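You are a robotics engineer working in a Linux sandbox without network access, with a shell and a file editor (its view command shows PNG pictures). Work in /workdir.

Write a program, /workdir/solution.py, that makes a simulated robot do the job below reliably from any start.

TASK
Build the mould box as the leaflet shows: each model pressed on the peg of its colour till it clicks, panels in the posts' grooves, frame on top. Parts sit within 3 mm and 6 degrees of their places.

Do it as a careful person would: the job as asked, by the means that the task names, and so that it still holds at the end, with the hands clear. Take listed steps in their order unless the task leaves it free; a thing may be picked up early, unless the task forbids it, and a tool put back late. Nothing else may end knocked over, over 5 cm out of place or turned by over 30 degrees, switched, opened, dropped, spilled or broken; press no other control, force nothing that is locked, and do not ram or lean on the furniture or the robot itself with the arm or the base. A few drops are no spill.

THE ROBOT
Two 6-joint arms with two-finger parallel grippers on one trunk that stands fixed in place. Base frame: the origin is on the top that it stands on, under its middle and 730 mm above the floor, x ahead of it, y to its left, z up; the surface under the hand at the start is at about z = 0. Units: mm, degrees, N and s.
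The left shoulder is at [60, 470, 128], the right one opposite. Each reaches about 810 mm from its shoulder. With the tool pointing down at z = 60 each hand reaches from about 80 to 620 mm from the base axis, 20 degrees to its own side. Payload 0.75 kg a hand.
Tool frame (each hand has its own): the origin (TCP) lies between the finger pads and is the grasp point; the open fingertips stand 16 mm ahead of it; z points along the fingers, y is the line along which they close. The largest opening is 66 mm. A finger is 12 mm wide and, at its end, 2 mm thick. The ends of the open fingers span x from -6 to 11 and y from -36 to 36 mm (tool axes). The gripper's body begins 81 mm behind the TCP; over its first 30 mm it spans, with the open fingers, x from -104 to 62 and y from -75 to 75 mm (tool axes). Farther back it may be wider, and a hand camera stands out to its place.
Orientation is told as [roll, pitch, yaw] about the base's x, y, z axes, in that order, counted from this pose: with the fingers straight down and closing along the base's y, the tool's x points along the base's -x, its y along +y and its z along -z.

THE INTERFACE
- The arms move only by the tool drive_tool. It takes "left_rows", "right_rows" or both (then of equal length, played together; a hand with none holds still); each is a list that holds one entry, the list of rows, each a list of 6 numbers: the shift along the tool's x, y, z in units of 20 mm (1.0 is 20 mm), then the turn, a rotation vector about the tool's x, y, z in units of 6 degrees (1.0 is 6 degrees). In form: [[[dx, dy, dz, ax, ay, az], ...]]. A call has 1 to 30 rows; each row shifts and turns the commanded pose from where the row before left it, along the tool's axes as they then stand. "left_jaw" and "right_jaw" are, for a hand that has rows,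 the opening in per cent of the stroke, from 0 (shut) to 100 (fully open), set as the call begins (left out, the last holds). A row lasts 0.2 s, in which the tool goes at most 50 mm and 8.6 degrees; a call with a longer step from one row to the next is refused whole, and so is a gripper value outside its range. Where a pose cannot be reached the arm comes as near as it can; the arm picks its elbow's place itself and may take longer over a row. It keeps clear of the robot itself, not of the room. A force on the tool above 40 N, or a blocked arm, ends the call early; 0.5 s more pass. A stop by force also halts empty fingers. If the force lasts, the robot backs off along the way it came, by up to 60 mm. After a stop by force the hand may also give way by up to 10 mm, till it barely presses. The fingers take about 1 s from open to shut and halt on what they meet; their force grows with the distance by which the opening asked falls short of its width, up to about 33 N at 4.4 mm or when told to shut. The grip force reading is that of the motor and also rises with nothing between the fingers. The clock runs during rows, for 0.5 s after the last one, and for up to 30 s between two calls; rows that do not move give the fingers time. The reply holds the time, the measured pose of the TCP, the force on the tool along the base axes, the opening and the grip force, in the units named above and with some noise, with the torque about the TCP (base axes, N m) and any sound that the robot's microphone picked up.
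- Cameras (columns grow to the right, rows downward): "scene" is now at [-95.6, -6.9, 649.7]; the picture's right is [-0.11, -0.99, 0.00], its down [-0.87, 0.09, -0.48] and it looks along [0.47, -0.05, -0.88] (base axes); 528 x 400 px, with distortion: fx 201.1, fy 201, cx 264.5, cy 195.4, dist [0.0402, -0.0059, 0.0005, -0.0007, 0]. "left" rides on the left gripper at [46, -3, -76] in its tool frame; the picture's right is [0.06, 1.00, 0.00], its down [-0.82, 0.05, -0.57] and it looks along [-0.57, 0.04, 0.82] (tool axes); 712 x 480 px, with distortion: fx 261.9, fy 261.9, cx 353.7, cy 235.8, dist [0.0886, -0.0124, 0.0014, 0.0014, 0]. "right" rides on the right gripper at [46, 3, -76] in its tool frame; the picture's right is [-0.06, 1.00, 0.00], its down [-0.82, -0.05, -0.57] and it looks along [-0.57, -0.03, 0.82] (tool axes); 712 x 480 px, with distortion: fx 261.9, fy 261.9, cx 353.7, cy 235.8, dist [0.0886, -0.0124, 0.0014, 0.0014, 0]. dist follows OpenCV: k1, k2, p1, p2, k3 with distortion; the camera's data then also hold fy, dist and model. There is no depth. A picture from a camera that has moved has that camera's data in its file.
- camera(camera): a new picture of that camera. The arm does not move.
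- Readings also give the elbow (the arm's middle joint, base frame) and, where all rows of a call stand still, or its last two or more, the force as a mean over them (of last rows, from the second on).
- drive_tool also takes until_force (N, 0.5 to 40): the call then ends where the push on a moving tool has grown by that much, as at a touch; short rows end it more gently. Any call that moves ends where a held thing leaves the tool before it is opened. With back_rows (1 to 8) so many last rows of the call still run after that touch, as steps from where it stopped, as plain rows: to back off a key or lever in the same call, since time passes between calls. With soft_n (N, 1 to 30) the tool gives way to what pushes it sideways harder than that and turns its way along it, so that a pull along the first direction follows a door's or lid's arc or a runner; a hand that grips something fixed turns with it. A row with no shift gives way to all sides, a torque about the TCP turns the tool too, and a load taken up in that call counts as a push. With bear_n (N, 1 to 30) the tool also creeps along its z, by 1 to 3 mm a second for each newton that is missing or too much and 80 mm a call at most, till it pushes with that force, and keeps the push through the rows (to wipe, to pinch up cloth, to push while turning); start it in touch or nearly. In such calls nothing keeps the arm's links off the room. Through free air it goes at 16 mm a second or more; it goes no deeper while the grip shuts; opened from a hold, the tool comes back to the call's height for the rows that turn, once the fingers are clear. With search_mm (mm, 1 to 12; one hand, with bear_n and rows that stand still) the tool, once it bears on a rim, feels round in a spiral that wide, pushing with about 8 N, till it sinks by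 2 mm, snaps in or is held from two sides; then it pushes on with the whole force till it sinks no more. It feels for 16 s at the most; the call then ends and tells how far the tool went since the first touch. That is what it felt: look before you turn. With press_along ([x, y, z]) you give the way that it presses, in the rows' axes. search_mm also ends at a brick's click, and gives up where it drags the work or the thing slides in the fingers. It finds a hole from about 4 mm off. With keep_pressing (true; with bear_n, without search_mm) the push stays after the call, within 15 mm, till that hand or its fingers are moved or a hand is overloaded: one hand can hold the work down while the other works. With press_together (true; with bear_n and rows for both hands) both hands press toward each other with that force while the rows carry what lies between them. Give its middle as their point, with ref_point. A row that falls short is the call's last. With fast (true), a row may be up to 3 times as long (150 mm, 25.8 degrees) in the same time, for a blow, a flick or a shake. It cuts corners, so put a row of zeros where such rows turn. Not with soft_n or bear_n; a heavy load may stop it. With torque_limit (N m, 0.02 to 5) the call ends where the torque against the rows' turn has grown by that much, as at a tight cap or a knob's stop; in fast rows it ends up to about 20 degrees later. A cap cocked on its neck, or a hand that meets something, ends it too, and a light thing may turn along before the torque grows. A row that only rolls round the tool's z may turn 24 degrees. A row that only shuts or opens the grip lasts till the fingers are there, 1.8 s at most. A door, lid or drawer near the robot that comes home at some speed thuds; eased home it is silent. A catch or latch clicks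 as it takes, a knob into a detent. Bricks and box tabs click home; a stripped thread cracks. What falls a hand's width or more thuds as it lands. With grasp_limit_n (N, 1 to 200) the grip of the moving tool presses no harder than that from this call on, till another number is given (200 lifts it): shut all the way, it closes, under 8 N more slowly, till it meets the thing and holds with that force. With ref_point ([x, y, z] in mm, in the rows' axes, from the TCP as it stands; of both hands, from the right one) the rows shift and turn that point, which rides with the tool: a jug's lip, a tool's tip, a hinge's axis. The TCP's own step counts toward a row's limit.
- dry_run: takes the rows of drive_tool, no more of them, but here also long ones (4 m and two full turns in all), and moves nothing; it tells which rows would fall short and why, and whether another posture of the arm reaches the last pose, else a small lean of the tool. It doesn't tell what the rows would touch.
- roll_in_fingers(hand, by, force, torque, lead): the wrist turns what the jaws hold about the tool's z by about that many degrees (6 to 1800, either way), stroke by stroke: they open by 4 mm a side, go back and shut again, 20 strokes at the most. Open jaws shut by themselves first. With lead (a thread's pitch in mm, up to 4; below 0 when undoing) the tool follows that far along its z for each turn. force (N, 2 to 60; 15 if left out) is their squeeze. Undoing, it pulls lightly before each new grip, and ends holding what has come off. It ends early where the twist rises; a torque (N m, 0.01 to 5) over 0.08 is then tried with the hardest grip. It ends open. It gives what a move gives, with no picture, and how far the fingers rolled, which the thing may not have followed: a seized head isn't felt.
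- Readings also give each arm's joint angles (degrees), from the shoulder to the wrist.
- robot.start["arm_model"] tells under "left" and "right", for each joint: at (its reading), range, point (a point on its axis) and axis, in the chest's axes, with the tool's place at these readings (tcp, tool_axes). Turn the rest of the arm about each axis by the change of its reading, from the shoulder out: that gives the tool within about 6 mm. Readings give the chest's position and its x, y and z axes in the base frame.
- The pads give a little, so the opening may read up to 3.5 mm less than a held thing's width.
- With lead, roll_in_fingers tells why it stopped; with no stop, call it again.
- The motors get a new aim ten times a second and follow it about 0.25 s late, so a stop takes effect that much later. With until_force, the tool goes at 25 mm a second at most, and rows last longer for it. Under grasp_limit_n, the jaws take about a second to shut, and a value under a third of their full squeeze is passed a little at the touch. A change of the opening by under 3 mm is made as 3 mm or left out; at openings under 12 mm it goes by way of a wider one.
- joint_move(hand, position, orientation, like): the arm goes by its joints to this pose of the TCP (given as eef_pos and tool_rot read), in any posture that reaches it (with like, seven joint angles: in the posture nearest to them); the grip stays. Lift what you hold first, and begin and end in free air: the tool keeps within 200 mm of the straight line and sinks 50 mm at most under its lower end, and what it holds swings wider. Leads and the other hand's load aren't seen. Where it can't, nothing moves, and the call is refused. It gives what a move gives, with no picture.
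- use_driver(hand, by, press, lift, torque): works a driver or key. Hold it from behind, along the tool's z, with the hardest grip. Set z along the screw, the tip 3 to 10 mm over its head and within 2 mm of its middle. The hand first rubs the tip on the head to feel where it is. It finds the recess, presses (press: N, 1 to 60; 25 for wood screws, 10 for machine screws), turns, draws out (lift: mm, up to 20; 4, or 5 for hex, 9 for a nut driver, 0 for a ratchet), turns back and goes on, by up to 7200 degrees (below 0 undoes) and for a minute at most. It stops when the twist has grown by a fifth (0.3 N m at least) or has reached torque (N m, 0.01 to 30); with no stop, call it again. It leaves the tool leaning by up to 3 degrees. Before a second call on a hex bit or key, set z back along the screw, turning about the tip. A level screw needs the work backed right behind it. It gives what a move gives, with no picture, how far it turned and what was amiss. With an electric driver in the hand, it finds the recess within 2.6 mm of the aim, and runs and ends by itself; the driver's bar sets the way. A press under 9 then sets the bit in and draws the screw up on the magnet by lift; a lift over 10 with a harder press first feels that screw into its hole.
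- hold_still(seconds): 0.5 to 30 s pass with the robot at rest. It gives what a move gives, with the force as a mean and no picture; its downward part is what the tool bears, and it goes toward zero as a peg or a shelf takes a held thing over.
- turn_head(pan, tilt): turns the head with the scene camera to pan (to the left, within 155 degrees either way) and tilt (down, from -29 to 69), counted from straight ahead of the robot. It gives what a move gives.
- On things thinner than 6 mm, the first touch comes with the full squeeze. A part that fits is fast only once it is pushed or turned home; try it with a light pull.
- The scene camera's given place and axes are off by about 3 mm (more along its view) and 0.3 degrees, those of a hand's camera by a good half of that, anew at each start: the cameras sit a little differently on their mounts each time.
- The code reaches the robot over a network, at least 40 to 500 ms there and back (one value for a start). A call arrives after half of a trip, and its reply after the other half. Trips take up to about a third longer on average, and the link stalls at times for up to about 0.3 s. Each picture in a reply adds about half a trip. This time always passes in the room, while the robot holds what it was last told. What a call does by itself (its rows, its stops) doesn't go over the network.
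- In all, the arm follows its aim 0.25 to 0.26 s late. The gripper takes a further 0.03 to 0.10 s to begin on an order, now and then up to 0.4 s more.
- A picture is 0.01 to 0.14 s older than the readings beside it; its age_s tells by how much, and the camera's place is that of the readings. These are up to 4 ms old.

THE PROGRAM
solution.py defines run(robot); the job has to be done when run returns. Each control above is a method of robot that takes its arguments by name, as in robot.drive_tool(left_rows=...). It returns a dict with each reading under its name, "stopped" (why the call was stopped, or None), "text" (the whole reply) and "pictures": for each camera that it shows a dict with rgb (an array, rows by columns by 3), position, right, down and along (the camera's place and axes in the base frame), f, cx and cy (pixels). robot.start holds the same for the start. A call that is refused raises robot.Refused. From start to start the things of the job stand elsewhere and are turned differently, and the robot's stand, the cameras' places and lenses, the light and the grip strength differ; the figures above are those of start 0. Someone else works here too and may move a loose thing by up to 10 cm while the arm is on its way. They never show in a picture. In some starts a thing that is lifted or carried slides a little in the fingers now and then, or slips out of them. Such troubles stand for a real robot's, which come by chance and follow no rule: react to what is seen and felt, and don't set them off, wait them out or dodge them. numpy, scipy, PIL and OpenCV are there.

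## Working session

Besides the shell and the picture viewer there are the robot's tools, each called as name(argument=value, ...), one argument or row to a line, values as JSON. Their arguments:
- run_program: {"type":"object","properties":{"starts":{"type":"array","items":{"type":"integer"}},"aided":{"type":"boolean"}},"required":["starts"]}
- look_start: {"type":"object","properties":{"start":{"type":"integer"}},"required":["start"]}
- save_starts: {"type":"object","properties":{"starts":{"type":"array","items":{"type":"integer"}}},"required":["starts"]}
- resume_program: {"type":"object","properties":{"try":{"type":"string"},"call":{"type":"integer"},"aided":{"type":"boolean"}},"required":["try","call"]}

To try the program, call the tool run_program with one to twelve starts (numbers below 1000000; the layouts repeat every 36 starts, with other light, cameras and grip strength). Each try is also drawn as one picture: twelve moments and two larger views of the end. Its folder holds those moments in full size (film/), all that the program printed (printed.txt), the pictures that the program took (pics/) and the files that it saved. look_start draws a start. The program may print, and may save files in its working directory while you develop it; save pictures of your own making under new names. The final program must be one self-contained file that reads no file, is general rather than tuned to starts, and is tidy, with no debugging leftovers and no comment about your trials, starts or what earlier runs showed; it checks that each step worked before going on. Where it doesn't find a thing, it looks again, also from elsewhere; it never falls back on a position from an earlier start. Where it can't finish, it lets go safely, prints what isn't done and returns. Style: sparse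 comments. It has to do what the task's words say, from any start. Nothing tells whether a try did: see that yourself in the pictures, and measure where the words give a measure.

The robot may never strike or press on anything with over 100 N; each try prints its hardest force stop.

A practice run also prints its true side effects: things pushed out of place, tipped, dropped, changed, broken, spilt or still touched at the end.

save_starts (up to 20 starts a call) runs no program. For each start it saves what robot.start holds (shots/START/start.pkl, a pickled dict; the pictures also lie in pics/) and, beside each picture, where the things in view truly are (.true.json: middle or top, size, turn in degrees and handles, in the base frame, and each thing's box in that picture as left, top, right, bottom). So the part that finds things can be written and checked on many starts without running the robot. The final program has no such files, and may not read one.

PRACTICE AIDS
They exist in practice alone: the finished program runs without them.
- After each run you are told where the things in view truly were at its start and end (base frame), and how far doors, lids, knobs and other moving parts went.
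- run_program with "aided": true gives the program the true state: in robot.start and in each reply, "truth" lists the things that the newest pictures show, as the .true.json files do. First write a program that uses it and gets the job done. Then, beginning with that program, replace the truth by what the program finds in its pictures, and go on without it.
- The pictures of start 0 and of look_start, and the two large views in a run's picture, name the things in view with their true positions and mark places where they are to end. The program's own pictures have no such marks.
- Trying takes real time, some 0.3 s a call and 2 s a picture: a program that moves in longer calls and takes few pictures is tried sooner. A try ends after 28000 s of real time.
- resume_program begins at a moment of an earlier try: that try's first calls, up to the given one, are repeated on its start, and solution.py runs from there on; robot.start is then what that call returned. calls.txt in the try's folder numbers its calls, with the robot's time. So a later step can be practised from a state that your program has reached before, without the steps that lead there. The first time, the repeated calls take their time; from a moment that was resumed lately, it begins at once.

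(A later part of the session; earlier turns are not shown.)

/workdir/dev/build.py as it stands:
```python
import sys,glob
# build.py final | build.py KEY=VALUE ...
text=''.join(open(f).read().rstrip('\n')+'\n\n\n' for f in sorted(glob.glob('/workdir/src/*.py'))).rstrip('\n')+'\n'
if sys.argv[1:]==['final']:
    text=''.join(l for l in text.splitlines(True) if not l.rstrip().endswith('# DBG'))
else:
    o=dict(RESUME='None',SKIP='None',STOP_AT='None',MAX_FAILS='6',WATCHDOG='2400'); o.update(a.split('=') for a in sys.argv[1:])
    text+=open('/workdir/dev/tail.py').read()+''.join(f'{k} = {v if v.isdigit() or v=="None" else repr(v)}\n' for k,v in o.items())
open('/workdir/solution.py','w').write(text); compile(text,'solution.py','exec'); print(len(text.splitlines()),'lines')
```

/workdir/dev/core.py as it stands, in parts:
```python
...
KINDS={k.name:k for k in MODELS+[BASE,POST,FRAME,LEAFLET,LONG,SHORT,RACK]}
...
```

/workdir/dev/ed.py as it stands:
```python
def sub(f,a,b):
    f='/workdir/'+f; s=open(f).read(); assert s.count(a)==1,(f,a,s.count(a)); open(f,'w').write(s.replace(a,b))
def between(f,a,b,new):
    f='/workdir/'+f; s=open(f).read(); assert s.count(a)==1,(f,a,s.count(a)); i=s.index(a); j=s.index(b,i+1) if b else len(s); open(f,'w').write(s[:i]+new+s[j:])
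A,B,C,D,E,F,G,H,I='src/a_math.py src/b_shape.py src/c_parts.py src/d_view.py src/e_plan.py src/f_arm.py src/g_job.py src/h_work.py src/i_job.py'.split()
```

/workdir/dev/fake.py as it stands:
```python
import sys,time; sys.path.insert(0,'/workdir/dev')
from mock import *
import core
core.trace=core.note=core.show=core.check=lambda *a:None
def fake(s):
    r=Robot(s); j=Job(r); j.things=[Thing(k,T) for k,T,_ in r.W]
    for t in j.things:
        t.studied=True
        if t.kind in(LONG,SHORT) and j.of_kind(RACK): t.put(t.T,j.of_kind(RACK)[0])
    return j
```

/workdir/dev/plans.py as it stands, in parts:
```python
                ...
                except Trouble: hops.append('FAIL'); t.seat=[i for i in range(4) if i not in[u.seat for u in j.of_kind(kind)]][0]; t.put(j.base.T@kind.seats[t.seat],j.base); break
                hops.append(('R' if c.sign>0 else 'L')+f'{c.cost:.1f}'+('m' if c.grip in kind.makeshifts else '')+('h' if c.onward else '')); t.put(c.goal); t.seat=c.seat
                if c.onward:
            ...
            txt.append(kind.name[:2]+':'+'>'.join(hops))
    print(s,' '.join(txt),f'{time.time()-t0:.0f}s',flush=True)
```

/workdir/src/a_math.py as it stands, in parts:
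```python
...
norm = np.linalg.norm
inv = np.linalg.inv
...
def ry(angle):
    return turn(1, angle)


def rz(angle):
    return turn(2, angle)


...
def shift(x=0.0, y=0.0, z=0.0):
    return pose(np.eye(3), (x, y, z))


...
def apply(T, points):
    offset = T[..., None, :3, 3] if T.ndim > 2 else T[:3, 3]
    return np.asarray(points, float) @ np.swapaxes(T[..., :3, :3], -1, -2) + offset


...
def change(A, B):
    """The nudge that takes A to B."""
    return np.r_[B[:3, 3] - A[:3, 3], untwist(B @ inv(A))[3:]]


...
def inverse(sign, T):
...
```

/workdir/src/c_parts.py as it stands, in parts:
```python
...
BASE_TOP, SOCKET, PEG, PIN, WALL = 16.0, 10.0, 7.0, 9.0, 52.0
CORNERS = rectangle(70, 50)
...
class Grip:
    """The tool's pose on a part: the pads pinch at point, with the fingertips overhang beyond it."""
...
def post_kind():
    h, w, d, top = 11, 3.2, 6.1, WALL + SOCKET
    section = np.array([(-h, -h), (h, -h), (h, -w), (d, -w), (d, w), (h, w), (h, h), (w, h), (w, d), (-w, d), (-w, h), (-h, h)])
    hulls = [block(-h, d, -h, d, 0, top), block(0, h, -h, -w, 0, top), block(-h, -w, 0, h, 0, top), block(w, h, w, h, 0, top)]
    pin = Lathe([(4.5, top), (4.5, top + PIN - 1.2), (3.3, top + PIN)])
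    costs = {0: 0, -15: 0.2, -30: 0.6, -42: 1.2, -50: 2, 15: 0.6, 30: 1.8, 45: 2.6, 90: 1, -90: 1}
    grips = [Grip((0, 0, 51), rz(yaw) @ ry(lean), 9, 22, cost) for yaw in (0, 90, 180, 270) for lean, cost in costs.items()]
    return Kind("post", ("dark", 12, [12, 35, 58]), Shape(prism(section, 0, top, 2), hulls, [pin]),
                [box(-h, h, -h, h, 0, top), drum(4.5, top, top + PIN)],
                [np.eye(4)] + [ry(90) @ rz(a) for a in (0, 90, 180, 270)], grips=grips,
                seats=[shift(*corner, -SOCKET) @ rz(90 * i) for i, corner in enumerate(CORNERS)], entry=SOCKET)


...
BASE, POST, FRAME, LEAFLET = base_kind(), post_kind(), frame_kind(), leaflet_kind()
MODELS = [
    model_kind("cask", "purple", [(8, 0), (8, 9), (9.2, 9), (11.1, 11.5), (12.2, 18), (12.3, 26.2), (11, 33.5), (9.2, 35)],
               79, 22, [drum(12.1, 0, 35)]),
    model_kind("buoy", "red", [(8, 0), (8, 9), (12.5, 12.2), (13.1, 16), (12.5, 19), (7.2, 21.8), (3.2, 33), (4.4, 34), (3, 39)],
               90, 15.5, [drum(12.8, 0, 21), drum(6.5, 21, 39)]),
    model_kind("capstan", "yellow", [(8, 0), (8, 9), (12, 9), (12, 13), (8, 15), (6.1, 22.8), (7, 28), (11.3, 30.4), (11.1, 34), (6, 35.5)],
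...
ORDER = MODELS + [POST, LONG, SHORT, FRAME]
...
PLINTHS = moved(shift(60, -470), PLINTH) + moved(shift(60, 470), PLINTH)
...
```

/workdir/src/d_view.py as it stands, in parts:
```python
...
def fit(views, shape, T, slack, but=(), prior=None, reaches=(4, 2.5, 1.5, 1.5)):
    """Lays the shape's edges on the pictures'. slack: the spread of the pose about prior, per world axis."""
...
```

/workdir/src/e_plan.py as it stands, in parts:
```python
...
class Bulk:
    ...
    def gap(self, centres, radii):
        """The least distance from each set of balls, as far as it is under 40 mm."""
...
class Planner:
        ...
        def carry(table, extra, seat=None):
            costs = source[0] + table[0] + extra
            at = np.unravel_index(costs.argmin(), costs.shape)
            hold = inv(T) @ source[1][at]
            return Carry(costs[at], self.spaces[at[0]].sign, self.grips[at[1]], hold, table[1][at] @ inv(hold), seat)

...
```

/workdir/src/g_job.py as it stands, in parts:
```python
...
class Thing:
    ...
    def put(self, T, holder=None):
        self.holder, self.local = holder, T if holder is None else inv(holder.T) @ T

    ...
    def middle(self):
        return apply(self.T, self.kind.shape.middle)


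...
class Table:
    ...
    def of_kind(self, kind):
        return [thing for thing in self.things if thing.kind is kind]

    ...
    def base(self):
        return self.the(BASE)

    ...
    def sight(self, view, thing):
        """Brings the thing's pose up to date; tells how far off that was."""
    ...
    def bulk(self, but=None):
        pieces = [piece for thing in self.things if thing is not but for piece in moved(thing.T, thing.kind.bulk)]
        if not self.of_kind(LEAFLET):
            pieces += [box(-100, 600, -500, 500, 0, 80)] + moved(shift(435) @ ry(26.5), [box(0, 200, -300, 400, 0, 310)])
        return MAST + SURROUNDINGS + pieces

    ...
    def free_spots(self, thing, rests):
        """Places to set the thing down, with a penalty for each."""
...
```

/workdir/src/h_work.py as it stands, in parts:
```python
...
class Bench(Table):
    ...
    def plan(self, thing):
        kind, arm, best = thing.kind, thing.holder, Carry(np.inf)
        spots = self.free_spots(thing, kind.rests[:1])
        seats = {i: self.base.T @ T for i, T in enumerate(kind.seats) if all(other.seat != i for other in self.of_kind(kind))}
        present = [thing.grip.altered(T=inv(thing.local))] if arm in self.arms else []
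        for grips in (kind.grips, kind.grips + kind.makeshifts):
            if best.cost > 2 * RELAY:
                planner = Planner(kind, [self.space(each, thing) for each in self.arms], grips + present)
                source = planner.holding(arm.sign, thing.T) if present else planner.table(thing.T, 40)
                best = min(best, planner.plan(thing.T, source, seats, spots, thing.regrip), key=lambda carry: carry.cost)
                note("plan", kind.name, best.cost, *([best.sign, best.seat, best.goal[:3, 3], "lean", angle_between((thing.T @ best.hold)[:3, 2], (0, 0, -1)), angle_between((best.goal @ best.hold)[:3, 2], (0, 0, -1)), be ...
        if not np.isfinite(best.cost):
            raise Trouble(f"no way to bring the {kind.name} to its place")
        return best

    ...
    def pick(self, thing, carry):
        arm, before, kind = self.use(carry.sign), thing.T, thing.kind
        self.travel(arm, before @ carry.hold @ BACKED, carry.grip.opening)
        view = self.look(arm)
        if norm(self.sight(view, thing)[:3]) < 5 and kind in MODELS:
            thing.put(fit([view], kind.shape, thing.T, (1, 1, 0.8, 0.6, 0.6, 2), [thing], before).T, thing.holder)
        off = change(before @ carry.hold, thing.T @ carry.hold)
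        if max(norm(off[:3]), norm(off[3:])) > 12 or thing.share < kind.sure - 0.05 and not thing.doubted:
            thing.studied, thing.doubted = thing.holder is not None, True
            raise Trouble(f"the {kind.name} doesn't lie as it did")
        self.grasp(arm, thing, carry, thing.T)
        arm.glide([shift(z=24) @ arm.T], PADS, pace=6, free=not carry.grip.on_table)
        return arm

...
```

```bash
cd /workdir && cat > dev/e6.py <<'E'
from ed import *
sub(H,'''        spots = self.free_spots(thing, kind.rests[:1])
''','''        lying = max(kind.rests, key=lambda rest: rest[2, :3] @ thing.T[2, :3])
        spots = self.free_spots(thing, kind.rests[:1] + [lying] * (kind is POST and lying is not kind.rests[0]))
''')
sub(C,'''15: 0.6, 30: 1.8, 45: 2.6, 90: 1, -90: 1}
    grips = [Grip((0, 0, 51), rz(yaw) @ ry(lean), 9, 22, cost) for yaw in (0, 90, 180, 270) for lean, cost in costs.items()]
''','''15: 0.6, 30: 1.8, 45: 2.6}
    grips = [Grip((0, 0, 51), rz(yaw) @ ry(lean), 9, 22, cost) for yaw in (0, 90, 180, 270) for lean, cost in costs.items()]
    lying = [Grip((0, 0, z), rz(yaw) @ ry(lean), 6, 22, 1) for yaw in (0, 90, 180, 270)
             for z, lean in ((53, -45), (53, 45), (53, -58), (53, 58), (50, 90), (50, -90), (31, 90), (31, -90), (10, 120), (10, -120))]
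''')
sub(C,"for i, corner in enumerate(CORNERS)], entry=SOCKET)","for i, corner in enumerate(CORNERS)], entry=SOCKET, makeshifts=lying)")
between(H,"        if norm(self.sight(view, thing)[:3]) < 5","        off = change(before @ carry.hold",'''        try:
            if norm(self.sight(view, thing)[:3]) < 5 and kind in MODELS:
                thing.put(fit([view], kind.shape, thing.T, (1, 1, 0.8, 0.6, 0.6, 2), [thing], before).T, thing.holder)
        except Lost:
            if not thing.doubted or thing.holder:
                thing.studied, thing.doubted = thing.holder is not None, True
                raise
''')
E
cd dev && python3 e6.py && cat > drops.py <<'E'
from fake import *
rng=np.random.default_rng(int(sys.argv[2])); kind=KINDS[sys.argv[1]]
for n in range(int(sys.argv[3])):
    s=int(rng.integers(36)); j=fake(s)
    for k in ORDER[:ORDER.index(kind)]:
        for i,t in enumerate(j.of_kind(k)): t.seat=i; t.put(j.base.T@k.seats[i],j.base)
    t=j.of_kind(kind)[int(rng.integers(len(kind.seats)))]; B=Bulk(j.bulk(t)+PLINTHS); p0=t.middle[:2]
    for _ in range(500):
        T=shift(*(p0+rng.normal(size=2)*50))@rz(rng.random()*360)@kind.rests[0 if kind in MODELS or kind is FRAME else 1+int(rng.integers(len(kind.rests)-1))]
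        if B.gap(apply(T,np.vstack([kind.shape.corners,kind.shape.lines[:,:3]]))[None],np.zeros(1))[0]>2: break
    t.put(T); hops=[]; t0=time.time()
    for hop in range(5):
        try: c=j.plan(t)
        except Trouble: hops.append('FAIL'); break
        hops.append(('R' if c.sign>0 else 'L')+f'{c.cost:.1f}'+('m' if c.grip in kind.makeshifts else '')+('h' if c.onward else '')+('' if c.seat is not None or c.onward else 'u' if c.goal[2,2]>.9 else 'l')); t.put(c.goal); t.seat=c.seat
        if c.onward:
            a=j.arms[c.onward.sign<0]; t.holder,t.local,t.grip=a,inv(c.onward.hold),c.onward.grip; a.reading=inverse(a.sign,c.goal@c.onward.hold)
        if c.seat is not None: break
    print(s,apply(T,kind.shape.middle).round(),'gap',B.gap(apply(T,kind.shape.corners)[None],np.zeros(1))[0].round(),'>'.join(hops),f'{time.time()-t0:.0f}s',flush=True)
E
(timeout 280 python3 drops.py post 1 24 > /tmp/p1.txt 2>&1 & timeout 280 python3 drops.py "long panel" 1 24 > /tmp/p2.txt 2>&1; wait; cat /tmp/p1.txt; echo; cat /tmp/p2.txt)
```

```text
17 [445. 111.  11.] gap 11.0 FAIL 1s
19 [ 98. 282.  11.] gap 40.0 L7.9ml>L3.7 4s
35 [119. 156.  11.] gap 40.0 L7.8ml>L3.6 4s
27 [205. -88.  11.] gap 35.0 R5.5 0s
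3 [141. 192.  11.] gap 40.0 L7.8ml>L3.6 6s
34 [ 85. -47.  11.] gap 35.0 R4.0m 1s
27 [236. 398.  11.] gap 28.0 L4.5m 1s
18 [54. 98. 11.] gap 38.0 L8.1ml>L3.8 5s
2 [175. 285.  11.] gap 40.0 L4.6m 1s
6 [380. 311.  11.] gap 19.0 L10.2ml>L5.5 13s
11 [ 128. -101.   11.] gap 40.0 R3.6 0s
25 [444. 198.  11.] gap 40.0 L7.6mu>L0.0 3s
30 [105.  -6.  11.] gap 19.0 R7.9ml>R3.6 5s
32 [211. 200.  11.] gap 15.0 R3.6 0s
16 [214. 292.  11.] gap 40.0 L4.7 0s
8 [  8. 176.  11.] gap 40.0 L4.2 0s
27 [238. 402.  11.] gap 26.0 L8.0ml>L6.6 6s
24 [223. 277.  11.] gap 40.0 L7.8ml>R4.2 4s
19 [  4. 184.  11.] gap 40.0 L3.6 0s
26 [156. -32.  11.] gap 40.0 R5.8 0s
3 [324. 312.  11.] gap 28.0 L5.0 0s
35 [128. 161.  11.] gap 40.0 L5.2 0s
33 [105. 242.  11.] gap 40.0 L8.1ml>R2.8m 7s
15 [ -4. 317.  11.] gap 32.0 L3.6 0s

17 [338. 137.   3.] gap 21.0 L7.4mh>R0.6 1s
20 [379. 108.   3.] gap 10.0 L8.6mh>R0.6 1s
28 [243. 377.   3.] gap 24.0 L6.9mh>R0.6 1s
33 [310. 337.   3.] gap 24.0 L8.6mh>R0.6 1s
28 [352. 103.   3.] gap 11.0 L6.9mh>R0.6 1s
14 [472. 240.   3.] gap 17.0 L6.9mh>R0.6 1s
14 [387. 326.   3.] gap 11.0 L6.9mh>R0.6 1s
20 [398.  85.   3.] gap 3.0 L6.9mh>R0.6 1s
33 [208. 357.   3.] gap 30.0 L9.8mh>R0.6 1s
13 [261. 314.   3.] gap 20.0 L9.8mh>R0.7 1s
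0 [245. 136.   3.] gap 3.0 L6.9mh>R0.6 1s
12 [288.  71.   3.] gap 6.0 L7.7mh>R0.6 1s
15 [401. 314.   3.] gap 23.0 FAIL 1s
1 [406. 269.   3.] gap 9.0 FAIL 1s
5 [302. 283.   3.] gap 31.0 L6.9mh>R0.6 1s
22 [420. 242.   3.] gap 36.0 L9.2mh>R0.6 1s
29 [327. 223.   3.] gap 6.0 L6.9mh>R0.6 1s
6 [334. 109.   3.] gap 28.0 L8.7mh>R0.6 1s
26 [462. 282.   3.] gap 31.0 L7.8mh>R0.6 1s
25 [340. 272.   3.] gap 40.0 L6.9mh>R0.6 1s
22 [460. 190.   3.] gap 32.0 L6.9mh>R0.6 1s
29 [408.  37.   3.] gap 13.0 L7.2mh>R0.6 1s
13 [445. 335.   3.] gap 40.0 L6.9mh>R0.7 2s
4 [174. 231.   3.] gap 29.0 L6.9mh>R0.6 2s
```

```bash
cd /workdir && python3 dev/build.py MAX_FAILS=14 WATCHDOG=540 && (timeout -s INT 550 python3 dev/mock.py 35 > /tmp/m1.txt 2>&1 & timeout -s INT 550 python3 dev/mock.py 7 s m > /tmp/m2.txt 2>&1; wait; tail -n 20 /tmp/m1.txt /tmp/m2.txt); python3 dev/build.py MAX_FAILS=9 WATCHDOG=4000; cp -r src src_024
```

```text
2016 lines
==> /tmp/m1.txt <==
The mould box is built.
calls 394 sim 900.0 real 109 cpu 108
post 0.9; post 0.2; post 0.3; post 0.1; short panel 0.1; short panel 0.0; long panel 0.3; long panel 0.3; frame 0.0; buoy 0.1; cask 0.2; capstan 0.1; 
==> /tmp/m2.txt <==
the base isn't where it was
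MOCK slide long panel
MOCK move base [-26.85 -11.57]
the base isn't where it was
MOCK slide long panel
MOCK slide long panel
MOCK slide long panel
MOCK slide long panel
the long panel won't go into its place
MOCK move post [-50.31  -0.17]
MOCK slide long panel
MOCK slide long panel
MOCK slide short panel
MOCK move post [-32.62  28.53]
MOCK slide short panel
MOCK move base [-54.46  29.84]
the base isn't where it was
The mould box is built.
calls 574 sim 1356.2 real 162 cpu 160
post 0.0; post 0.2; post 0.0; post 66.9; short panel 0.1; short panel 61.6; long panel 0.0; long panel 0.1; frame 0.0; buoy 0.1; cask 0.2; capstan 0.2; 2016 lines
```

run_program(
  starts=[29,35,3,17,24,21,22,13,7,9,10,14],
  aided=true,
)

```text
start 29: the program ran to its end; ended at 1145 s after 472 calls; force stops 1, the hardest at 40 N; side effects: none; picture: runs/024_start29/film.png
truly, at the start (base frame, mm): mould base middle [269.0, -74.0, 12.0], turned -89.0 degrees; corner post middle [433.0, -160.0, 36.0], turned -34.0 degrees; corner post middle [430.0, -34.0, 36.0], turned -24.0 degrees; corner post middle [140.0, -46.0, 36.0], turned -50.0 degrees; corner post middle [245.0, 310.0, 36.0], turned 36.0 degrees; short side panel middle [308.0, 101.0, 34.0], turned -55.0 degrees; short side panel middle [337.0, 122.0, 34.0], turned -55.0 degrees; long side panel middle [367.0, 143.0, 34.0], turned -55.0 degrees; long side panel middle [396.0, 164.0, 34.0], turned -55.0 degrees; tie frame middle [353.0, -333.0, 6.0], turned -77.0 degrees; model buoy middle [158.0, -297.0, 13.0], turned 127.0 degrees; model cask middle [118.0, -358.0, 11.0], turned -79.0 degrees; model capstan middle [383.0, -34.0, 12.0], turned -71.0 degrees; slotted block middle [352.0, 132.0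, 11.0], turned -55.0 degrees; mould box leaflet middle [569.0, -60.0, 133.0], turned -90.0 degrees; silicone tub middle [600.0, -370.0, 65.0], turned -90.0 degrees
truly, at the end (base frame, mm): mould base middle [269.0, -70.0, 12.0], turned -90.0 degrees; corner post middle [219.0, -141.0, 42.0], turned -180.0 degrees; corner post middle [318.0, 0.0, 42.0], turned 0.0 degrees; corner post middle [320.0, -140.0, 42.0], turned -90.0 degrees; corner post middle [218.0, 0.0, 42.0], turned 91.0 degrees; short side panel middle [270.0, -141.0, 42.0], turned -180.0 degrees; short side panel middle [269.0, 0.0, 42.0], turned -180.0 degrees; long side panel middle [319.0, -71.0, 42.0], turned 91.0 degrees; long side panel middle [219.0, -71.0, 42.0], turned -90.0 degrees; tie frame middle [269.0, -70.0, 74.0], turned 90.0 degrees; model buoy middle [269.0, -32.0, 36.0], turned -87.0 degrees; model cask middle [269.0, -70.0, 34.0], turned 137.0 degrees; model capstan middle [269.0, -108.0, 34.0], turned 145.0 degrees; lamp mast middle [285.0, 490.0, 27.0], turned -90.0 degrees; anchor windlass middle [365.0, 485.0, 12.0], turned -104.0 degrees; tug funnel middle [340.0, 560.0, 20.0], turned -90.0 degrees
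the left arm was stopped: stopped in row 3 (left hand): the force on the tool passed its limit at 40 N (the readings are from after the stop); the commanded pose is now the measured one
the left arm can't get there
The mould box is built.
calls 472 sim 1145.1 real 1755 cpu 114

start 35: the program ran to its end; ended at 903 s after 343 calls; force stops 0; side effects: none; picture: runs/024_start35/film.png
truly, at the start (base frame, mm): mould base middle [187.0, -86.0, 12.0], turned -66.0 degrees; corner post middle [134.0, 195.0, 36.0], turned -91.0 degrees; corner post middle [327.0, 285.0, 36.0], turned -140.0 degrees; corner post middle [420.0, 275.0, 36.0], turned 9.0 degrees; corner post middle [421.0, 59.0, 36.0], turned 167.0 degrees; short side panel middle [337.0, 179.0, 34.0], turned -92.0 degrees; short side panel middle [373.0, 178.0, 34.0], turned -92.0 degrees; long side panel middle [409.0, 177.0, 34.0], turned -92.0 degrees; long side panel middle [445.0, 176.0, 34.0], turned -92.0 degrees; tie frame middle [372.0, -337.0, 6.0], turned -67.0 degrees; model buoy middle [180.0, -413.0, 13.0], turned -70.0 degrees; model cask middle [218.0, -326.0, 11.0], turned -53.0 degrees; model capstan middle [345.0, 0.0, 12.0], turned -26.0 degrees; slotted block middle [391.0, 177.0, 11.0], turned -92.0 degrees; mould box leaflet middle [594.0, 14.0, 133.0], turned -86.0 degrees; silicone tub middle [650.0, -370.0, 65.0], turned -90.0 degrees
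truly, at the end (base frame, mm): mould base middle [187.0, -86.0, 12.0], turned -66.0 degrees; corner post middle [262.0, -129.0, 42.0], turned -66.0 degrees; corner post middle [112.0, -42.0, 42.0], turned 114.0 degrees; corner post middle [204.0, -1.0, 42.0], turned 24.0 degrees; corner post middle [170.0, -170.0, 42.0], turned -155.0 degrees; short side panel middle [158.0, -21.0, 42.0], turned 24.0 degrees; short side panel middle [216.0, -149.0, 42.0], turned 24.0 degrees; long side panel middle [141.0, -106.0, 42.0], turned 114.0 degrees; long side panel middle [232.0, -65.0, 42.0], turned -65.0 degrees; tie frame middle [187.0, -86.0, 74.0], turned 114.0 degrees; model buoy middle [171.0, -51.0, 36.0], turned 104.0 degrees; model cask middle [187.0, -86.0, 34.0], turned -66.0 degrees; model capstan middle [203.0, -120.0, 34.0], turned 91.0 degrees; lamp mast middle [335.0, 490.0, 27.0], turned -90.0 degrees; wheelhouse roof middle [245.0, 475.0, 9.0], turned -100.0 degrees; tug funnel middle [320.0, 565.0, 20.0], turned -90.0 degrees
The mould box is built.
calls 343 sim 903.0 real 1437 cpu 77

start 3: the program ran to its end; ended at 969 s after 398 calls; force stops 0; side effects: none; picture: runs/024_start3/film.png
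truly, at the start (base frame, mm): mould base middle [326.0, -18.0, 12.0], turned -15.0 degrees; corner post middle [223.0, 230.0, 36.0], turned 135.0 degrees; corner post middle [165.0, -78.0, 36.0], turned 128.0 degrees; corner post middle [150.0, 213.0, 36.0], turned 68.0 degrees; corner post middle [263.0, 293.0, 36.0], turned -28.0 degrees; short side panel middle [302.0, 186.0, 34.0], turned -73.0 degrees; short side panel middle [336.0, 197.0, 34.0], turned -73.0 degrees; long side panel middle [371.0, 208.0, 34.0], turned -73.0 degrees; long side panel middle [405.0, 219.0, 34.0], turned -73.0 degrees; tie frame middle [408.0, -265.0, 6.0], turned -105.0 degrees; model buoy middle [126.0, -183.0, 13.0], turned 117.0 degrees; model cask middle [156.0, -376.0, 11.0], turned 123.0 degrees; model capstan middle [284.0, -275.0, 12.0], turned 91.0 degrees; slotted block middle [354.0, 202.0, 11.0], turned -73.0 degrees; mould box leaflet middle [617.0, 1.0, 133.0], turned -89.0 degrees; silicone tub middle [650.0, -370.0, 65.0], turned -90.0 degrees
truly, at the end (base frame, mm): mould base middle [325.0, -18.0, 12.0], turned -15.0 degrees; corner post middle [244.0, -47.0, 42.0], turned 165.0 degrees; corner post middle [379.0, -85.0, 42.0], turned -105.0 degrees; corner post middle [406.0, 12.0, 42.0], turned -15.0 degrees; corner post middle [271.0, 49.0, 42.0], turned 75.0 degrees; short side panel middle [392.0, -36.0, 42.0], turned -105.0 degrees; short side panel middle [257.0, 1.0, 42.0], turned 75.0 degrees; long side panel middle [311.0, -65.0, 42.0], turned 164.0 degrees; long side panel middle [338.0, 31.0, 42.0], turned -15.0 degrees; tie frame middle [324.0, -18.0, 74.0], turned -15.0 degrees; model buoy middle [289.0, -8.0, 36.0], turned 177.0 degrees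; model cask middle [325.0, -18.0, 34.0], turned 177.0 degrees; model capstan middle [362.0, -28.0, 34.0], turned -45.0 degrees; lamp mast middle [335.0, 490.0, 27.0], turned -90.0 degrees; wheelhouse roof middle [245.0, 475.0, 9.0], turned -100.0 degrees; tug funnel middle [320.0, 565.0, 20.0], turned -90.0 degrees
The mould box is built.
calls 398 sim 969.4 real 1514 cpu 123

start 17: the program ran to its end; ended at 978 s after 412 calls; force stops 0; side effects: none; picture: runs/024_start17/film.png
truly, at the start (base frame, mm): mould base middle [318.0, -77.0, 12.0], turned -76.0 degrees; corner post middle [291.0, 128.0, 36.0], turned -118.0 degrees; corner post middle [213.0, 70.0, 36.0], turned -35.0 degrees; corner post middle [427.0, 96.0, 36.0], turned -61.0 degrees; corner post middle [142.0, 246.0, 36.0], turned -109.0 degrees; short side panel middle [312.0, 225.0, 34.0], turned -71.0 degrees; short side panel middle [346.0, 237.0, 34.0], turned -71.0 degrees; long side panel middle [380.0, 248.0, 34.0], turned -71.0 degrees; long side panel middle [414.0, 260.0, 34.0], turned -71.0 degrees; tie frame middle [277.0, -357.0, 6.0], turned -128.0 degrees; model buoy middle [17.0, -335.0, 13.0], turned 8.0 degrees; model cask middle [156.0, -124.0, 11.0], turned 127.0 degrees; model capstan middle [147.0, -51.0, 12.0], turned -176.0 degrees; slotted block middle [363.0, 243.0, 11.0], turned -71.0 degrees; mould box leaflet middle [567.0, -41.0, 133.0], turned -90.0 degrees; silicone tub middle [600.0, -320.0, 65.0], turned -90.0 degrees
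truly, at the end (base frame, mm): mould base middle [318.0, -77.0, 12.0], turned -76.0 degrees; corner post middle [350.0, 3.0, 42.0], turned 14.0 degrees; corner post middle [383.0, -133.0, 42.0], turned -76.0 degrees; corner post middle [286.0, -157.0, 42.0], turned -166.0 degrees; corner post middle [253.0, -21.0, 42.0], turned 104.0 degrees; short side panel middle [335.0, -145.0, 42.0], turned -166.0 degrees; long side panel middle [367.0, -65.0, 42.0], turned -76.0 degrees; long side panel middle [270.0, -89.0, 42.0], turned 104.0 degrees; tie frame middle [318.0, -76.0, 74.0], turned -76.0 degrees; model buoy middle [309.0, -40.0, 36.0], turned -52.0 degrees; model cask middle [318.0, -77.0, 34.0], turned -76.0 degrees; model capstan middle [327.0, -113.0, 34.0], turned -29.0 degrees; lamp mast middle [285.0, 540.0, 27.0], turned -90.0 degrees; anchor windlass middle [365.0, 535.0, 12.0], turned -104.0 degrees; wheelhouse roof middle [195.0, 525.0, 9.0], turned -100.0 degrees; tug funnel middle [340.0, 610.0, 20.0], turned -90.0 degrees
The mould box is built.
calls 412 sim 977.8 real 1516 cpu 92

start 24: the program ran to its end; ended at 1574 s after 598 calls; force stops 0; side effects: none; picture: runs/024_start24/film.png
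truly, at the start (base frame, mm): mould base middle [300.0, -63.0, 12.0], turned 96.0 degrees; corner post middle [415.0, 36.0, 36.0], turned 119.0 degrees; corner post middle [460.0, -37.0, 36.0], turned -167.0 degrees; corner post middle [210.0, 282.0, 36.0], turned 26.0 degrees; corner post middle [134.0, 348.0, 36.0], turned -57.0 degrees; short side panel middle [294.0, 159.0, 34.0], turned -102.0 degrees; short side panel middle [330.0, 152.0, 34.0], turned -102.0 degrees; long side panel middle [365.0, 145.0, 34.0], turned -102.0 degrees; long side panel middle [400.0, 138.0, 34.0], turned -102.0 degrees; tie frame middle [271.0, -375.0, 6.0], turned -58.0 degrees; model buoy middle [107.0, -142.0, 13.0], turned -151.0 degrees; model cask middle [144.0, -67.0, 11.0], turned 96.0 degrees; model capstan middle [170.0, -165.0, 12.0], turned -168.0 degrees; slotted block middle [347.0, 149.0, 11.0], turned -102.0 degrees; mould box leaflet middle [615.0, -54.0, 133.0], turned -88.0 degrees; silicone tub middle [650.0, -370.0, 65.0], turned -90.0 degrees
truly, at the end (base frame, mm): mould base middle [300.0, -63.0, 12.0], turned 95.0 degrees; corner post middle [258.0, -138.0, 42.0], turned -175.0 degrees; corner post middle [357.0, -128.0, 42.0], turned -84.0 degrees; corner post middle [244.0, 2.0, 42.0], turned 95.0 degrees; corner post middle [344.0, 12.0, 42.0], turned 5.0 degrees; short side panel middle [308.0, -133.0, 42.0], turned -174.0 degrees; short side panel middle [294.0, 7.0, 42.0], turned -174.0 degrees; long side panel middle [350.0, -58.0, 42.0], turned -85.0 degrees; long side panel middle [251.0, -68.0, 42.0], turned -84.0 degrees; tie frame middle [301.0, -64.0, 74.0], turned -84.0 degrees; model buoy middle [304.0, -101.0, 36.0], turned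 -33.0 degrees; model cask middle [300.0, -63.0, 34.0], turned 153.0 degrees; model capstan middle [297.0, -25.0, 34.0], turned 155.0 degrees; lamp mast middle [335.0, 490.0, 27.0], turned -90.0 degrees; tug funnel middle [320.0, 565.0, 20.0], turned -90.0 degrees; wheelhouse roof middle [245.0, 475.0, 9.0], turned -100.0 degrees
the long panel won't go into its place
the short panel won't go into its place
The mould box is built.
calls 598 sim 1574.2 real 2622 cpu 97

start 21: the program ran to its end; ended at 993 s after 367 calls; force stops 0; side effects: none; picture: runs/024_start21/film.png
truly, at the start (base frame, mm): mould base middle [334.0, -25.0, 12.0], turned -26.0 degrees; corner post middle [177.0, 77.0, 36.0], turned -149.0 degrees; corner post middle [140.0, -64.0, 36.0], turned 140.0 degrees; corner post middle [219.0, 136.0, 36.0], turned -83.0 degrees; corner post middle [62.0, 323.0, 36.0], turned 124.0 degrees; short side panel middle [232.0, 270.0, 34.0], turned -96.0 degrees; short side panel middle [268.0, 266.0, 34.0], turned -96.0 degrees; long side panel middle [303.0, 262.0, 34.0], turned -96.0 degrees; long side panel middle [339.0, 258.0, 34.0], turned -96.0 degrees; tie frame middle [425.0, -342.0, 6.0], turned 128.0 degrees; model buoy middle [143.0, -237.0, 13.0], turned 118.0 degrees; model cask middle [369.0, -171.0, 11.0], turned 131.0 degrees; model capstan middle [148.0, -341.0, 12.0], turned -107.0 degrees; silicone tub middle [650.0, -320.0, 65.0], turned -90.0 degrees; silicone tub middle [650.0, -420.0, 65.0], turned -90.0 degrees; mould box leaflet middle [612.0, 78.0, 133.0], turned -87.0 degrees
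truly, at the end (base frame, mm): mould base middle [334.0, -25.0, 12.0], turned -26.0 degrees; corner post middle [375.0, -101.0, 42.0], turned -116.0 degrees; corner post middle [419.0, -10.0, 42.0], turned -26.0 degrees; corner post middle [249.0, -40.0, 42.0], turned 154.0 degrees; corner post middle [292.0, 50.0, 42.0], turned 64.0 degrees; short side panel middle [270.0, 5.0, 42.0], turned 64.0 degrees; short side panel middle [397.0, -57.0, 42.0], turned -116.0 degrees; long side panel middle [356.0, 20.0, 42.0], turned 154.0 degrees; long side panel middle [312.0, -71.0, 42.0], turned 154.0 degrees; tie frame middle [334.0, -26.0, 74.0], turned 154.0 degrees; model buoy middle [299.0, -8.0, 36.0], turned 179.0 degrees; model cask middle [334.0, -25.0, 34.0], turned 171.0 degrees; model capstan middle [368.0, -42.0, 34.0], turned -64.0 degrees; lamp mast middle [335.0, 540.0, 27.0], turned -90.0 degrees; wheelhouse roof middle [245.0, 525.0, 9.0], turned -100.0 degrees; anchor windlass middle [415.0, 535.0, 12.0], turned -104.0 degrees
The mould box is built.
calls 367 sim 993.2 real 1493 cpu 84

start 22: the program ran to its end; ended at 965 s after 387 calls; force stops 0; side effects: none; picture: runs/024_start22/film.png
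truly, at the start (base frame, mm): mould base middle [358.0, -28.0, 12.0], turned -56.0 degrees; corner post middle [75.0, 70.0, 36.0], turned 170.0 degrees; corner post middle [459.0, 192.0, 36.0], turned 75.0 degrees; corner post middle [156.0, 17.0, 36.0], turned 7.0 degrees; corner post middle [177.0, 371.0, 36.0], turned -170.0 degrees; short side panel middle [256.0, 230.0, 34.0], turned -104.0 degrees; short side panel middle [291.0, 221.0, 34.0], turned -104.0 degrees; long side panel middle [326.0, 212.0, 34.0], turned -104.0 degrees; long side panel middle [360.0, 203.0, 34.0], turned -104.0 degrees; tie frame middle [244.0, -296.0, 6.0], turned -84.0 degrees; model buoy middle [426.0, -465.0, 13.0], turned -109.0 degrees; model cask middle [357.0, -437.0, 11.0], turned 92.0 degrees; model capstan middle [81.0, -20.0, 12.0], turned 110.0 degrees; slotted block middle [308.0, 217.0, 11.0], turned -104.0 degrees; mould box leaflet middle [593.0, -85.0, 133.0], turned -89.0 degrees; lamp mast middle [335.0, 490.0, 27.0], turned -90.0 degrees
truly, at the end (base frame, mm): mould base middle [358.0, -28.0, 12.0], turned -56.0 degrees; corner post middle [356.0, -114.0, 42.0], turned -146.0 degrees; corner post middle [360.0, 58.0, 42.0], turned 34.0 degrees; corner post middle [439.0, -57.0, 42.0], turned -56.0 degrees; corner post middle [277.0, 2.0, 42.0], turned 124.0 degrees; short side panel middle [318.0, 29.0, 42.0], turned -146.0 degrees; short side panel middle [398.0, -85.0, 42.0], turned -145.0 degrees; long side panel middle [399.0, 0.0, 42.0], turned 124.0 degrees; long side panel middle [316.0, -56.0, 42.0], turned -56.0 degrees; tie frame middle [358.0, -27.0, 74.0], turned -56.0 degrees; model buoy middle [336.0, 3.0, 36.0], turned 131.0 degrees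; model cask middle [358.0, -28.0, 34.0], turned 134.0 degrees; model capstan middle [379.0, -59.0, 34.0], turned -55.0 degrees; lamp mast middle [335.0, 490.0, 27.0], turned -90.0 degrees; wheelhouse roof middle [245.0, 475.0, 9.0], turned -100.0 degrees; tug funnel middle [320.0, 565.0, 20.0], turned -90.0 degrees
The mould box is built.
calls 387 sim 964.5 real 1538 cpu 101

start 13: the program ran to its end; ended at 902 s after 385 calls; force stops 0; side effects: none; picture: runs/024_start13/film.png
truly, at the start (base frame, mm): mould base middle [201.0, 39.0, 12.0], turned -117.0 degrees; corner post middle [399.0, 7.0, 36.0], turned 124.0 degrees; corner post middle [442.0, 251.0, 36.0], turned -162.0 degrees; corner post middle [394.0, 349.0, 36.0], turned -43.0 degrees; corner post middle [427.0, 155.0, 36.0], turned 50.0 degrees; short side panel middle [270.0, 228.0, 34.0], turned -83.0 degrees; short side panel middle [306.0, 233.0, 34.0], turned -83.0 degrees; long side panel middle [341.0, 237.0, 34.0], turned -83.0 degrees; long side panel middle [377.0, 241.0, 34.0], turned -83.0 degrees; tie frame middle [275.0, -210.0, 6.0], turned 92.0 degrees; model buoy middle [139.0, -243.0, 13.0], turned -154.0 degrees; model cask middle [414.0, -251.0, 11.0], turned 155.0 degrees; model capstan middle [88.0, -309.0, 12.0], turned -12.0 degrees; slotted block middle [323.0, 235.0, 11.0], turned -83.0 degrees; mould box leaflet middle [578.0, -19.0, 133.0], turned -94.0 degrees; model paint pot middle [662.0, 356.0, 24.0], turned -78.0 degrees
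truly, at the end (base frame, mm): mould base middle [200.0, 36.0, 12.0], turned -117.0 degrees; corner post middle [214.0, -49.0, 42.0], turned -117.0 degrees; corner post middle [124.0, -5.0, 42.0], turned 154.0 degrees; corner post middle [187.0, 121.0, 42.0], turned 63.0 degrees; corner post middle [276.0, 76.0, 42.0], turned -27.0 degrees; short side panel middle [169.0, -28.0, 42.0], turned -27.0 degrees; short side panel middle [231.0, 98.0, 42.0], turned 153.0 degrees; long side panel middle [245.0, 14.0, 42.0], turned -116.0 degrees; long side panel middle [156.0, 58.0, 42.0], turned -117.0 degrees; tie frame middle [200.0, 37.0, 74.0], turned 64.0 degrees; model buoy middle [217.0, 70.0, 36.0], turned -129.0 degrees; model cask middle [200.0, 36.0, 34.0], turned -51.0 degrees; model capstan middle [183.0, 2.0, 34.0], turned 94.0 degrees; lamp mast middle [335.0, 540.0, 27.0], turned -90.0 degrees; wheelhouse roof middle [245.0, 525.0, 9.0], turned -100.0 degrees; anchor windlass middle [415.0, 535.0, 12.0], turned -104.0 degrees
the capstan doesn't lie as it did
The mould box is built.
calls 385 sim 902.0 real 1406 cpu 93

start 7: the program ran to its end; ended at 1020 s after 365 calls; force stops 0; side effects: none; picture: runs/024_start7/film.png
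truly, at the start (base frame, mm): mould base middle [350.0, -122.0, 12.0], turned -16.0 degrees; corner post middle [410.0, 342.0, 36.0], turned -65.0 degrees; corner post middle [551.0, 263.0, 36.0], turned -79.0 degrees; corner post middle [214.0, 214.0, 36.0], turned 117.0 degrees; corner post middle [376.0, 79.0, 36.0], turned 87.0 degrees; short side panel middle [302.0, 233.0, 34.0], turned -108.0 degrees; short side panel middle [337.0, 222.0, 34.0], turned -108.0 degrees; long side panel middle [371.0, 211.0, 34.0], turned -108.0 degrees; long side panel middle [405.0, 199.0, 34.0], turned -108.0 degrees; tie frame middle [353.0, -400.0, 6.0], turned 100.0 degrees; model buoy middle [241.0, -277.0, 13.0], turned 178.0 degrees; model cask middle [164.0, -213.0, 11.0], turned -36.0 degrees; model capstan middle [147.0, -16.0, 12.0], turned 43.0 degrees; slotted block middle [354.0, 216.0, 11.0], turned -108.0 degrees; mould box leaflet middle [599.0, -95.0, 133.0], turned -91.0 degrees; silicone tub middle [650.0, -370.0, 65.0], turned -90.0 degrees
truly, at the end (base frame, mm): mould base middle [350.0, -122.0, 12.0], turned -16.0 degrees; corner post middle [297.0, -54.0, 42.0], turned 74.0 degrees; corner post middle [268.0, -150.0, 42.0], turned 163.0 degrees; corner post middle [403.0, -190.0, 42.0], turned -107.0 degrees; corner post middle [431.0, -93.0, 42.0], turned -16.0 degrees; short side panel middle [282.0, -101.0, 42.0], turned 74.0 degrees; short side panel middle [418.0, -142.0, 42.0], turned 74.0 degrees; long side panel middle [364.0, -73.0, 42.0], turned 164.0 degrees; long side panel middle [335.0, -170.0, 42.0], turned 163.0 degrees; tie frame middle [350.0, -122.0, 74.0], turned -16.0 degrees; model cask middle [350.0, -122.0, 34.0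], turned 164.0 degrees; model capstan middle [386.0, -132.0, 34.0], turned -92.0 degrees; lamp mast middle [335.0, 490.0, 27.0], turned -90.0 degrees; tug funnel middle [320.0, 565.0, 20.0], turned -90.0 degrees; wheelhouse roof middle [245.0, 475.0, 9.0], turned -100.0 degrees; tug funnel middle [390.0, 560.0, 20.0], turned -90.0 degrees
The mould box is built.
calls 365 sim 1020.0 real 1558 cpu 67

start 9: the program ran to its end; ended at 883 s after 339 calls; force stops 0; side effects: none; picture: runs/024_start9/film.png
truly, at the start (base frame, mm): mould base middle [216.0, -69.0, 12.0], turned 81.0 degrees; corner post middle [410.0, 149.0, 36.0], turned 88.0 degrees; corner post middle [375.0, -20.0, 36.0], turned -7.0 degrees; corner post middle [394.0, 328.0, 36.0], turned 111.0 degrees; corner post middle [59.0, 60.0, 36.0], turned 154.0 degrees; short side panel middle [249.0, 180.0, 34.0], turned -90.0 degrees; short side panel middle [285.0, 180.0, 34.0], turned -90.0 degrees; long side panel middle [321.0, 180.0, 34.0], turned -90.0 degrees; long side panel middle [357.0, 180.0, 34.0], turned -90.0 degrees; tie frame middle [375.0, -334.0, 6.0], turned 6.0 degrees; model buoy middle [207.0, -325.0, 13.0], turned 38.0 degrees; model cask middle [402.0, -171.0, 11.0], turned 48.0 degrees; model capstan middle [217.0, -425.0, 12.0], turned 88.0 degrees; slotted block middle [303.0, 180.0, 11.0], turned -90.0 degrees; mould box leaflet middle [569.0, -10.0, 133.0], turned -90.0 degrees; silicone tub middle [600.0, -320.0, 65.0], turned -90.0 degrees
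truly, at the end (base frame, mm): mould base middle [216.0, -69.0, 12.0], turned 81.0 degrees; corner post middle [178.0, 8.0, 42.0], turned 81.0 degrees; corner post middle [155.0, -131.0, 42.0], turned 171.0 degrees; corner post middle [276.0, -8.0, 42.0], turned -9.0 degrees; corner post middle [255.0, -146.0, 42.0], turned -99.0 degrees; short side panel middle [205.0, -139.0, 42.0], turned 171.0 degrees; short side panel middle [227.0, -1.0, 42.0], turned 171.0 degrees; long side panel middle [265.0, -77.0, 42.0], turned -99.0 degrees; long side panel middle [166.0, -61.0, 42.0], turned -99.0 degrees; tie frame middle [215.0, -70.0, 74.0], turned 81.0 degrees; model buoy middle [210.0, -107.0, 36.0], turned -71.0 degrees; model cask middle [216.0, -69.0, 34.0], turned -159.0 degrees; model capstan middle [222.0, -32.0, 34.0], turned 127.0 degrees; lamp mast middle [285.0, 540.0, 27.0], turned -90.0 degrees; anchor windlass middle [365.0, 535.0, 12.0], turned -104.0 degrees; tug funnel middle [340.0, 610.0, 20.0], turned -90.0 degrees
The mould box is built.
calls 339 sim 882.8 real 1339 cpu 65

start 10: the program ran to its end; ended at 1197 s after 498 calls; force stops 2, the hardest at 48 N; side effects: none; picture: runs/024_start10/film.png
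truly, at the start (base frame, mm): mould base middle [359.0, -146.0, 12.0], turned -145.0 degrees; corner post middle [203.0, -82.0, 36.0], turned -31.0 degrees; corner post middle [190.0, 302.0, 36.0], turned 65.0 degrees; corner post middle [93.0, -4.0, 36.0], turned 39.0 degrees; corner post middle [443.0, 229.0, 36.0], turned -173.0 degrees; short side panel middle [284.0, 218.0, 34.0], turned -98.0 degrees; short side panel middle [320.0, 213.0, 34.0], turned -98.0 degrees; long side panel middle [356.0, 208.0, 34.0], turned -98.0 degrees; long side panel middle [391.0, 204.0, 34.0], turned -98.0 degrees; tie frame middle [272.0, -377.0, 6.0], turned -177.0 degrees; model buoy middle [107.0, -234.0, 13.0], turned -154.0 degrees; model cask middle [150.0, -170.0, 11.0], turned 155.0 degrees; model capstan middle [261.0, 107.0, 12.0], turned -175.0 degrees; slotted block middle [338.0, 211.0, 11.0], turned -98.0 degrees; mould box leaflet middle [603.0, -90.0, 133.0], turned -93.0 degrees; silicone tub middle [650.0, -370.0, 65.0], turned -90.0 degrees
truly, at the end (base frame, mm): mould base middle [359.0, -146.0, 12.0], turned -146.0 degrees; corner post middle [329.0, -227.0, 42.0], turned -146.0 degrees; corner post middle [389.0, -65.0, 42.0], turned 34.0 degrees; corner post middle [445.0, -147.0, 42.0], turned -56.0 degrees; corner post middle [273.0, -144.0, 42.0], turned 125.0 degrees; short side panel middle [417.0, -106.0, 42.0], turned -56.0 degrees; short side panel middle [301.0, -185.0, 42.0], turned -56.0 degrees; long side panel middle [331.0, -104.0, 42.0], turned 34.0 degrees; long side panel middle [387.0, -187.0, 42.0], turned -146.0 degrees; tie frame middle [360.0, -146.0, 74.0], turned -146.0 degrees; model buoy middle [390.0, -124.0,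 36.0], turned -151.0 degrees; model cask middle [359.0, -146.0, 34.0], turned -99.0 degrees; model capstan middle [327.0, -167.0, 34.0], turned -161.0 degrees; lamp mast middle [335.0, 490.0, 27.0], turned -90.0 degrees; wheelhouse roof middle [245.0, 475.0, 9.0], turned -100.0 degrees; tug funnel middle [320.0, 565.0, 20.0], turned -90.0 degrees
the right arm was stopped: stopped in row 3 (right hand): the force on the tool passed its limit at 48 N (the readings are from after the stop); the commanded pose is now the measured one
the right arm was stopped: stopped in row 3 (right hand): the force on the tool passed its limit at 46 N (the readings are from after the stop); the commanded pose is now the measured one
the left arm can't get there
The mould box is built.
calls 498 sim 1197.0 real 1956 cpu 100

start 14: the program ran to its end; ended at 977 s after 389 calls; force stops 0; side effects: none; picture: runs/024_start14/film.png
truly, at the start (base frame, mm): mould base middle [361.0, -26.0, 12.0], turned 90.0 degrees; corner post middle [219.0, 42.0, 36.0], turned 77.0 degrees; corner post middle [153.0, 263.0, 36.0], turned -140.0 degrees; corner post middle [453.0, 139.0, 36.0], turned -115.0 degrees; corner post middle [343.0, 350.0, 36.0], turned -130.0 degrees; short side panel middle [295.0, 199.0, 34.0], turned -91.0 degrees; short side panel middle [331.0, 198.0, 34.0], turned -91.0 degrees; long side panel middle [367.0, 198.0, 34.0], turned -91.0 degrees; long side panel middle [403.0, 197.0, 34.0], turned -91.0 degrees; tie frame middle [332.0, -281.0, 6.0], turned -172.0 degrees; model buoy middle [235.0, -166.0, 13.0], turned 22.0 degrees; model cask middle [125.0, -14.0, 11.0], turned 60.0 degrees; model capstan middle [99.0, -252.0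, 12.0], turned -99.0 degrees; slotted block middle [349.0, 198.0, 11.0], turned -91.0 degrees; mould box leaflet middle [605.0, -90.0, 133.0], turned -90.0 degrees; model paint pot middle [662.0, 306.0, 24.0], turned -78.0 degrees
truly, at the end (base frame, mm): mould base middle [360.0, -27.0, 12.0], turned 90.0 degrees; corner post middle [410.0, -97.0, 42.0], turned -90.0 degrees; corner post middle [410.0, 43.0, 42.0], turned 0.0 degrees; corner post middle [309.0, -97.0, 42.0], turned 180.0 degrees; corner post middle [311.0, 43.0, 42.0], turned 89.0 degrees; short side panel middle [360.0, 43.0, 42.0], turned 180.0 degrees; short side panel middle [359.0, -97.0, 42.0], turned 179.0 degrees; long side panel middle [310.0, -27.0, 42.0], turned 89.0 degrees; long side panel middle [410.0, -28.0, 42.0], turned 90.0 degrees; tie frame middle [360.0, -27.0, 74.0], turned -90.0 degrees; model buoy middle [360.0, -65.0, 36.0], turned -61.0 degrees; model cask middle [360.0, -27.0, 34.0], turned -163.0 degrees; model capstan middle [360.0, 11.0, 34.0], turned -110.0 degrees; lamp mast middle [335.0, 490.0, 27.0], turned -90.0 degrees; tug funnel middle [320.0, 565.0, 20.0], turned -90.0 degrees; wheelhouse roof middle [245.0, 475.0, 9.0], turned -100.0 degrees
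The mould box is built.
calls 389 sim 976.8 real 1483 cpu 92
```

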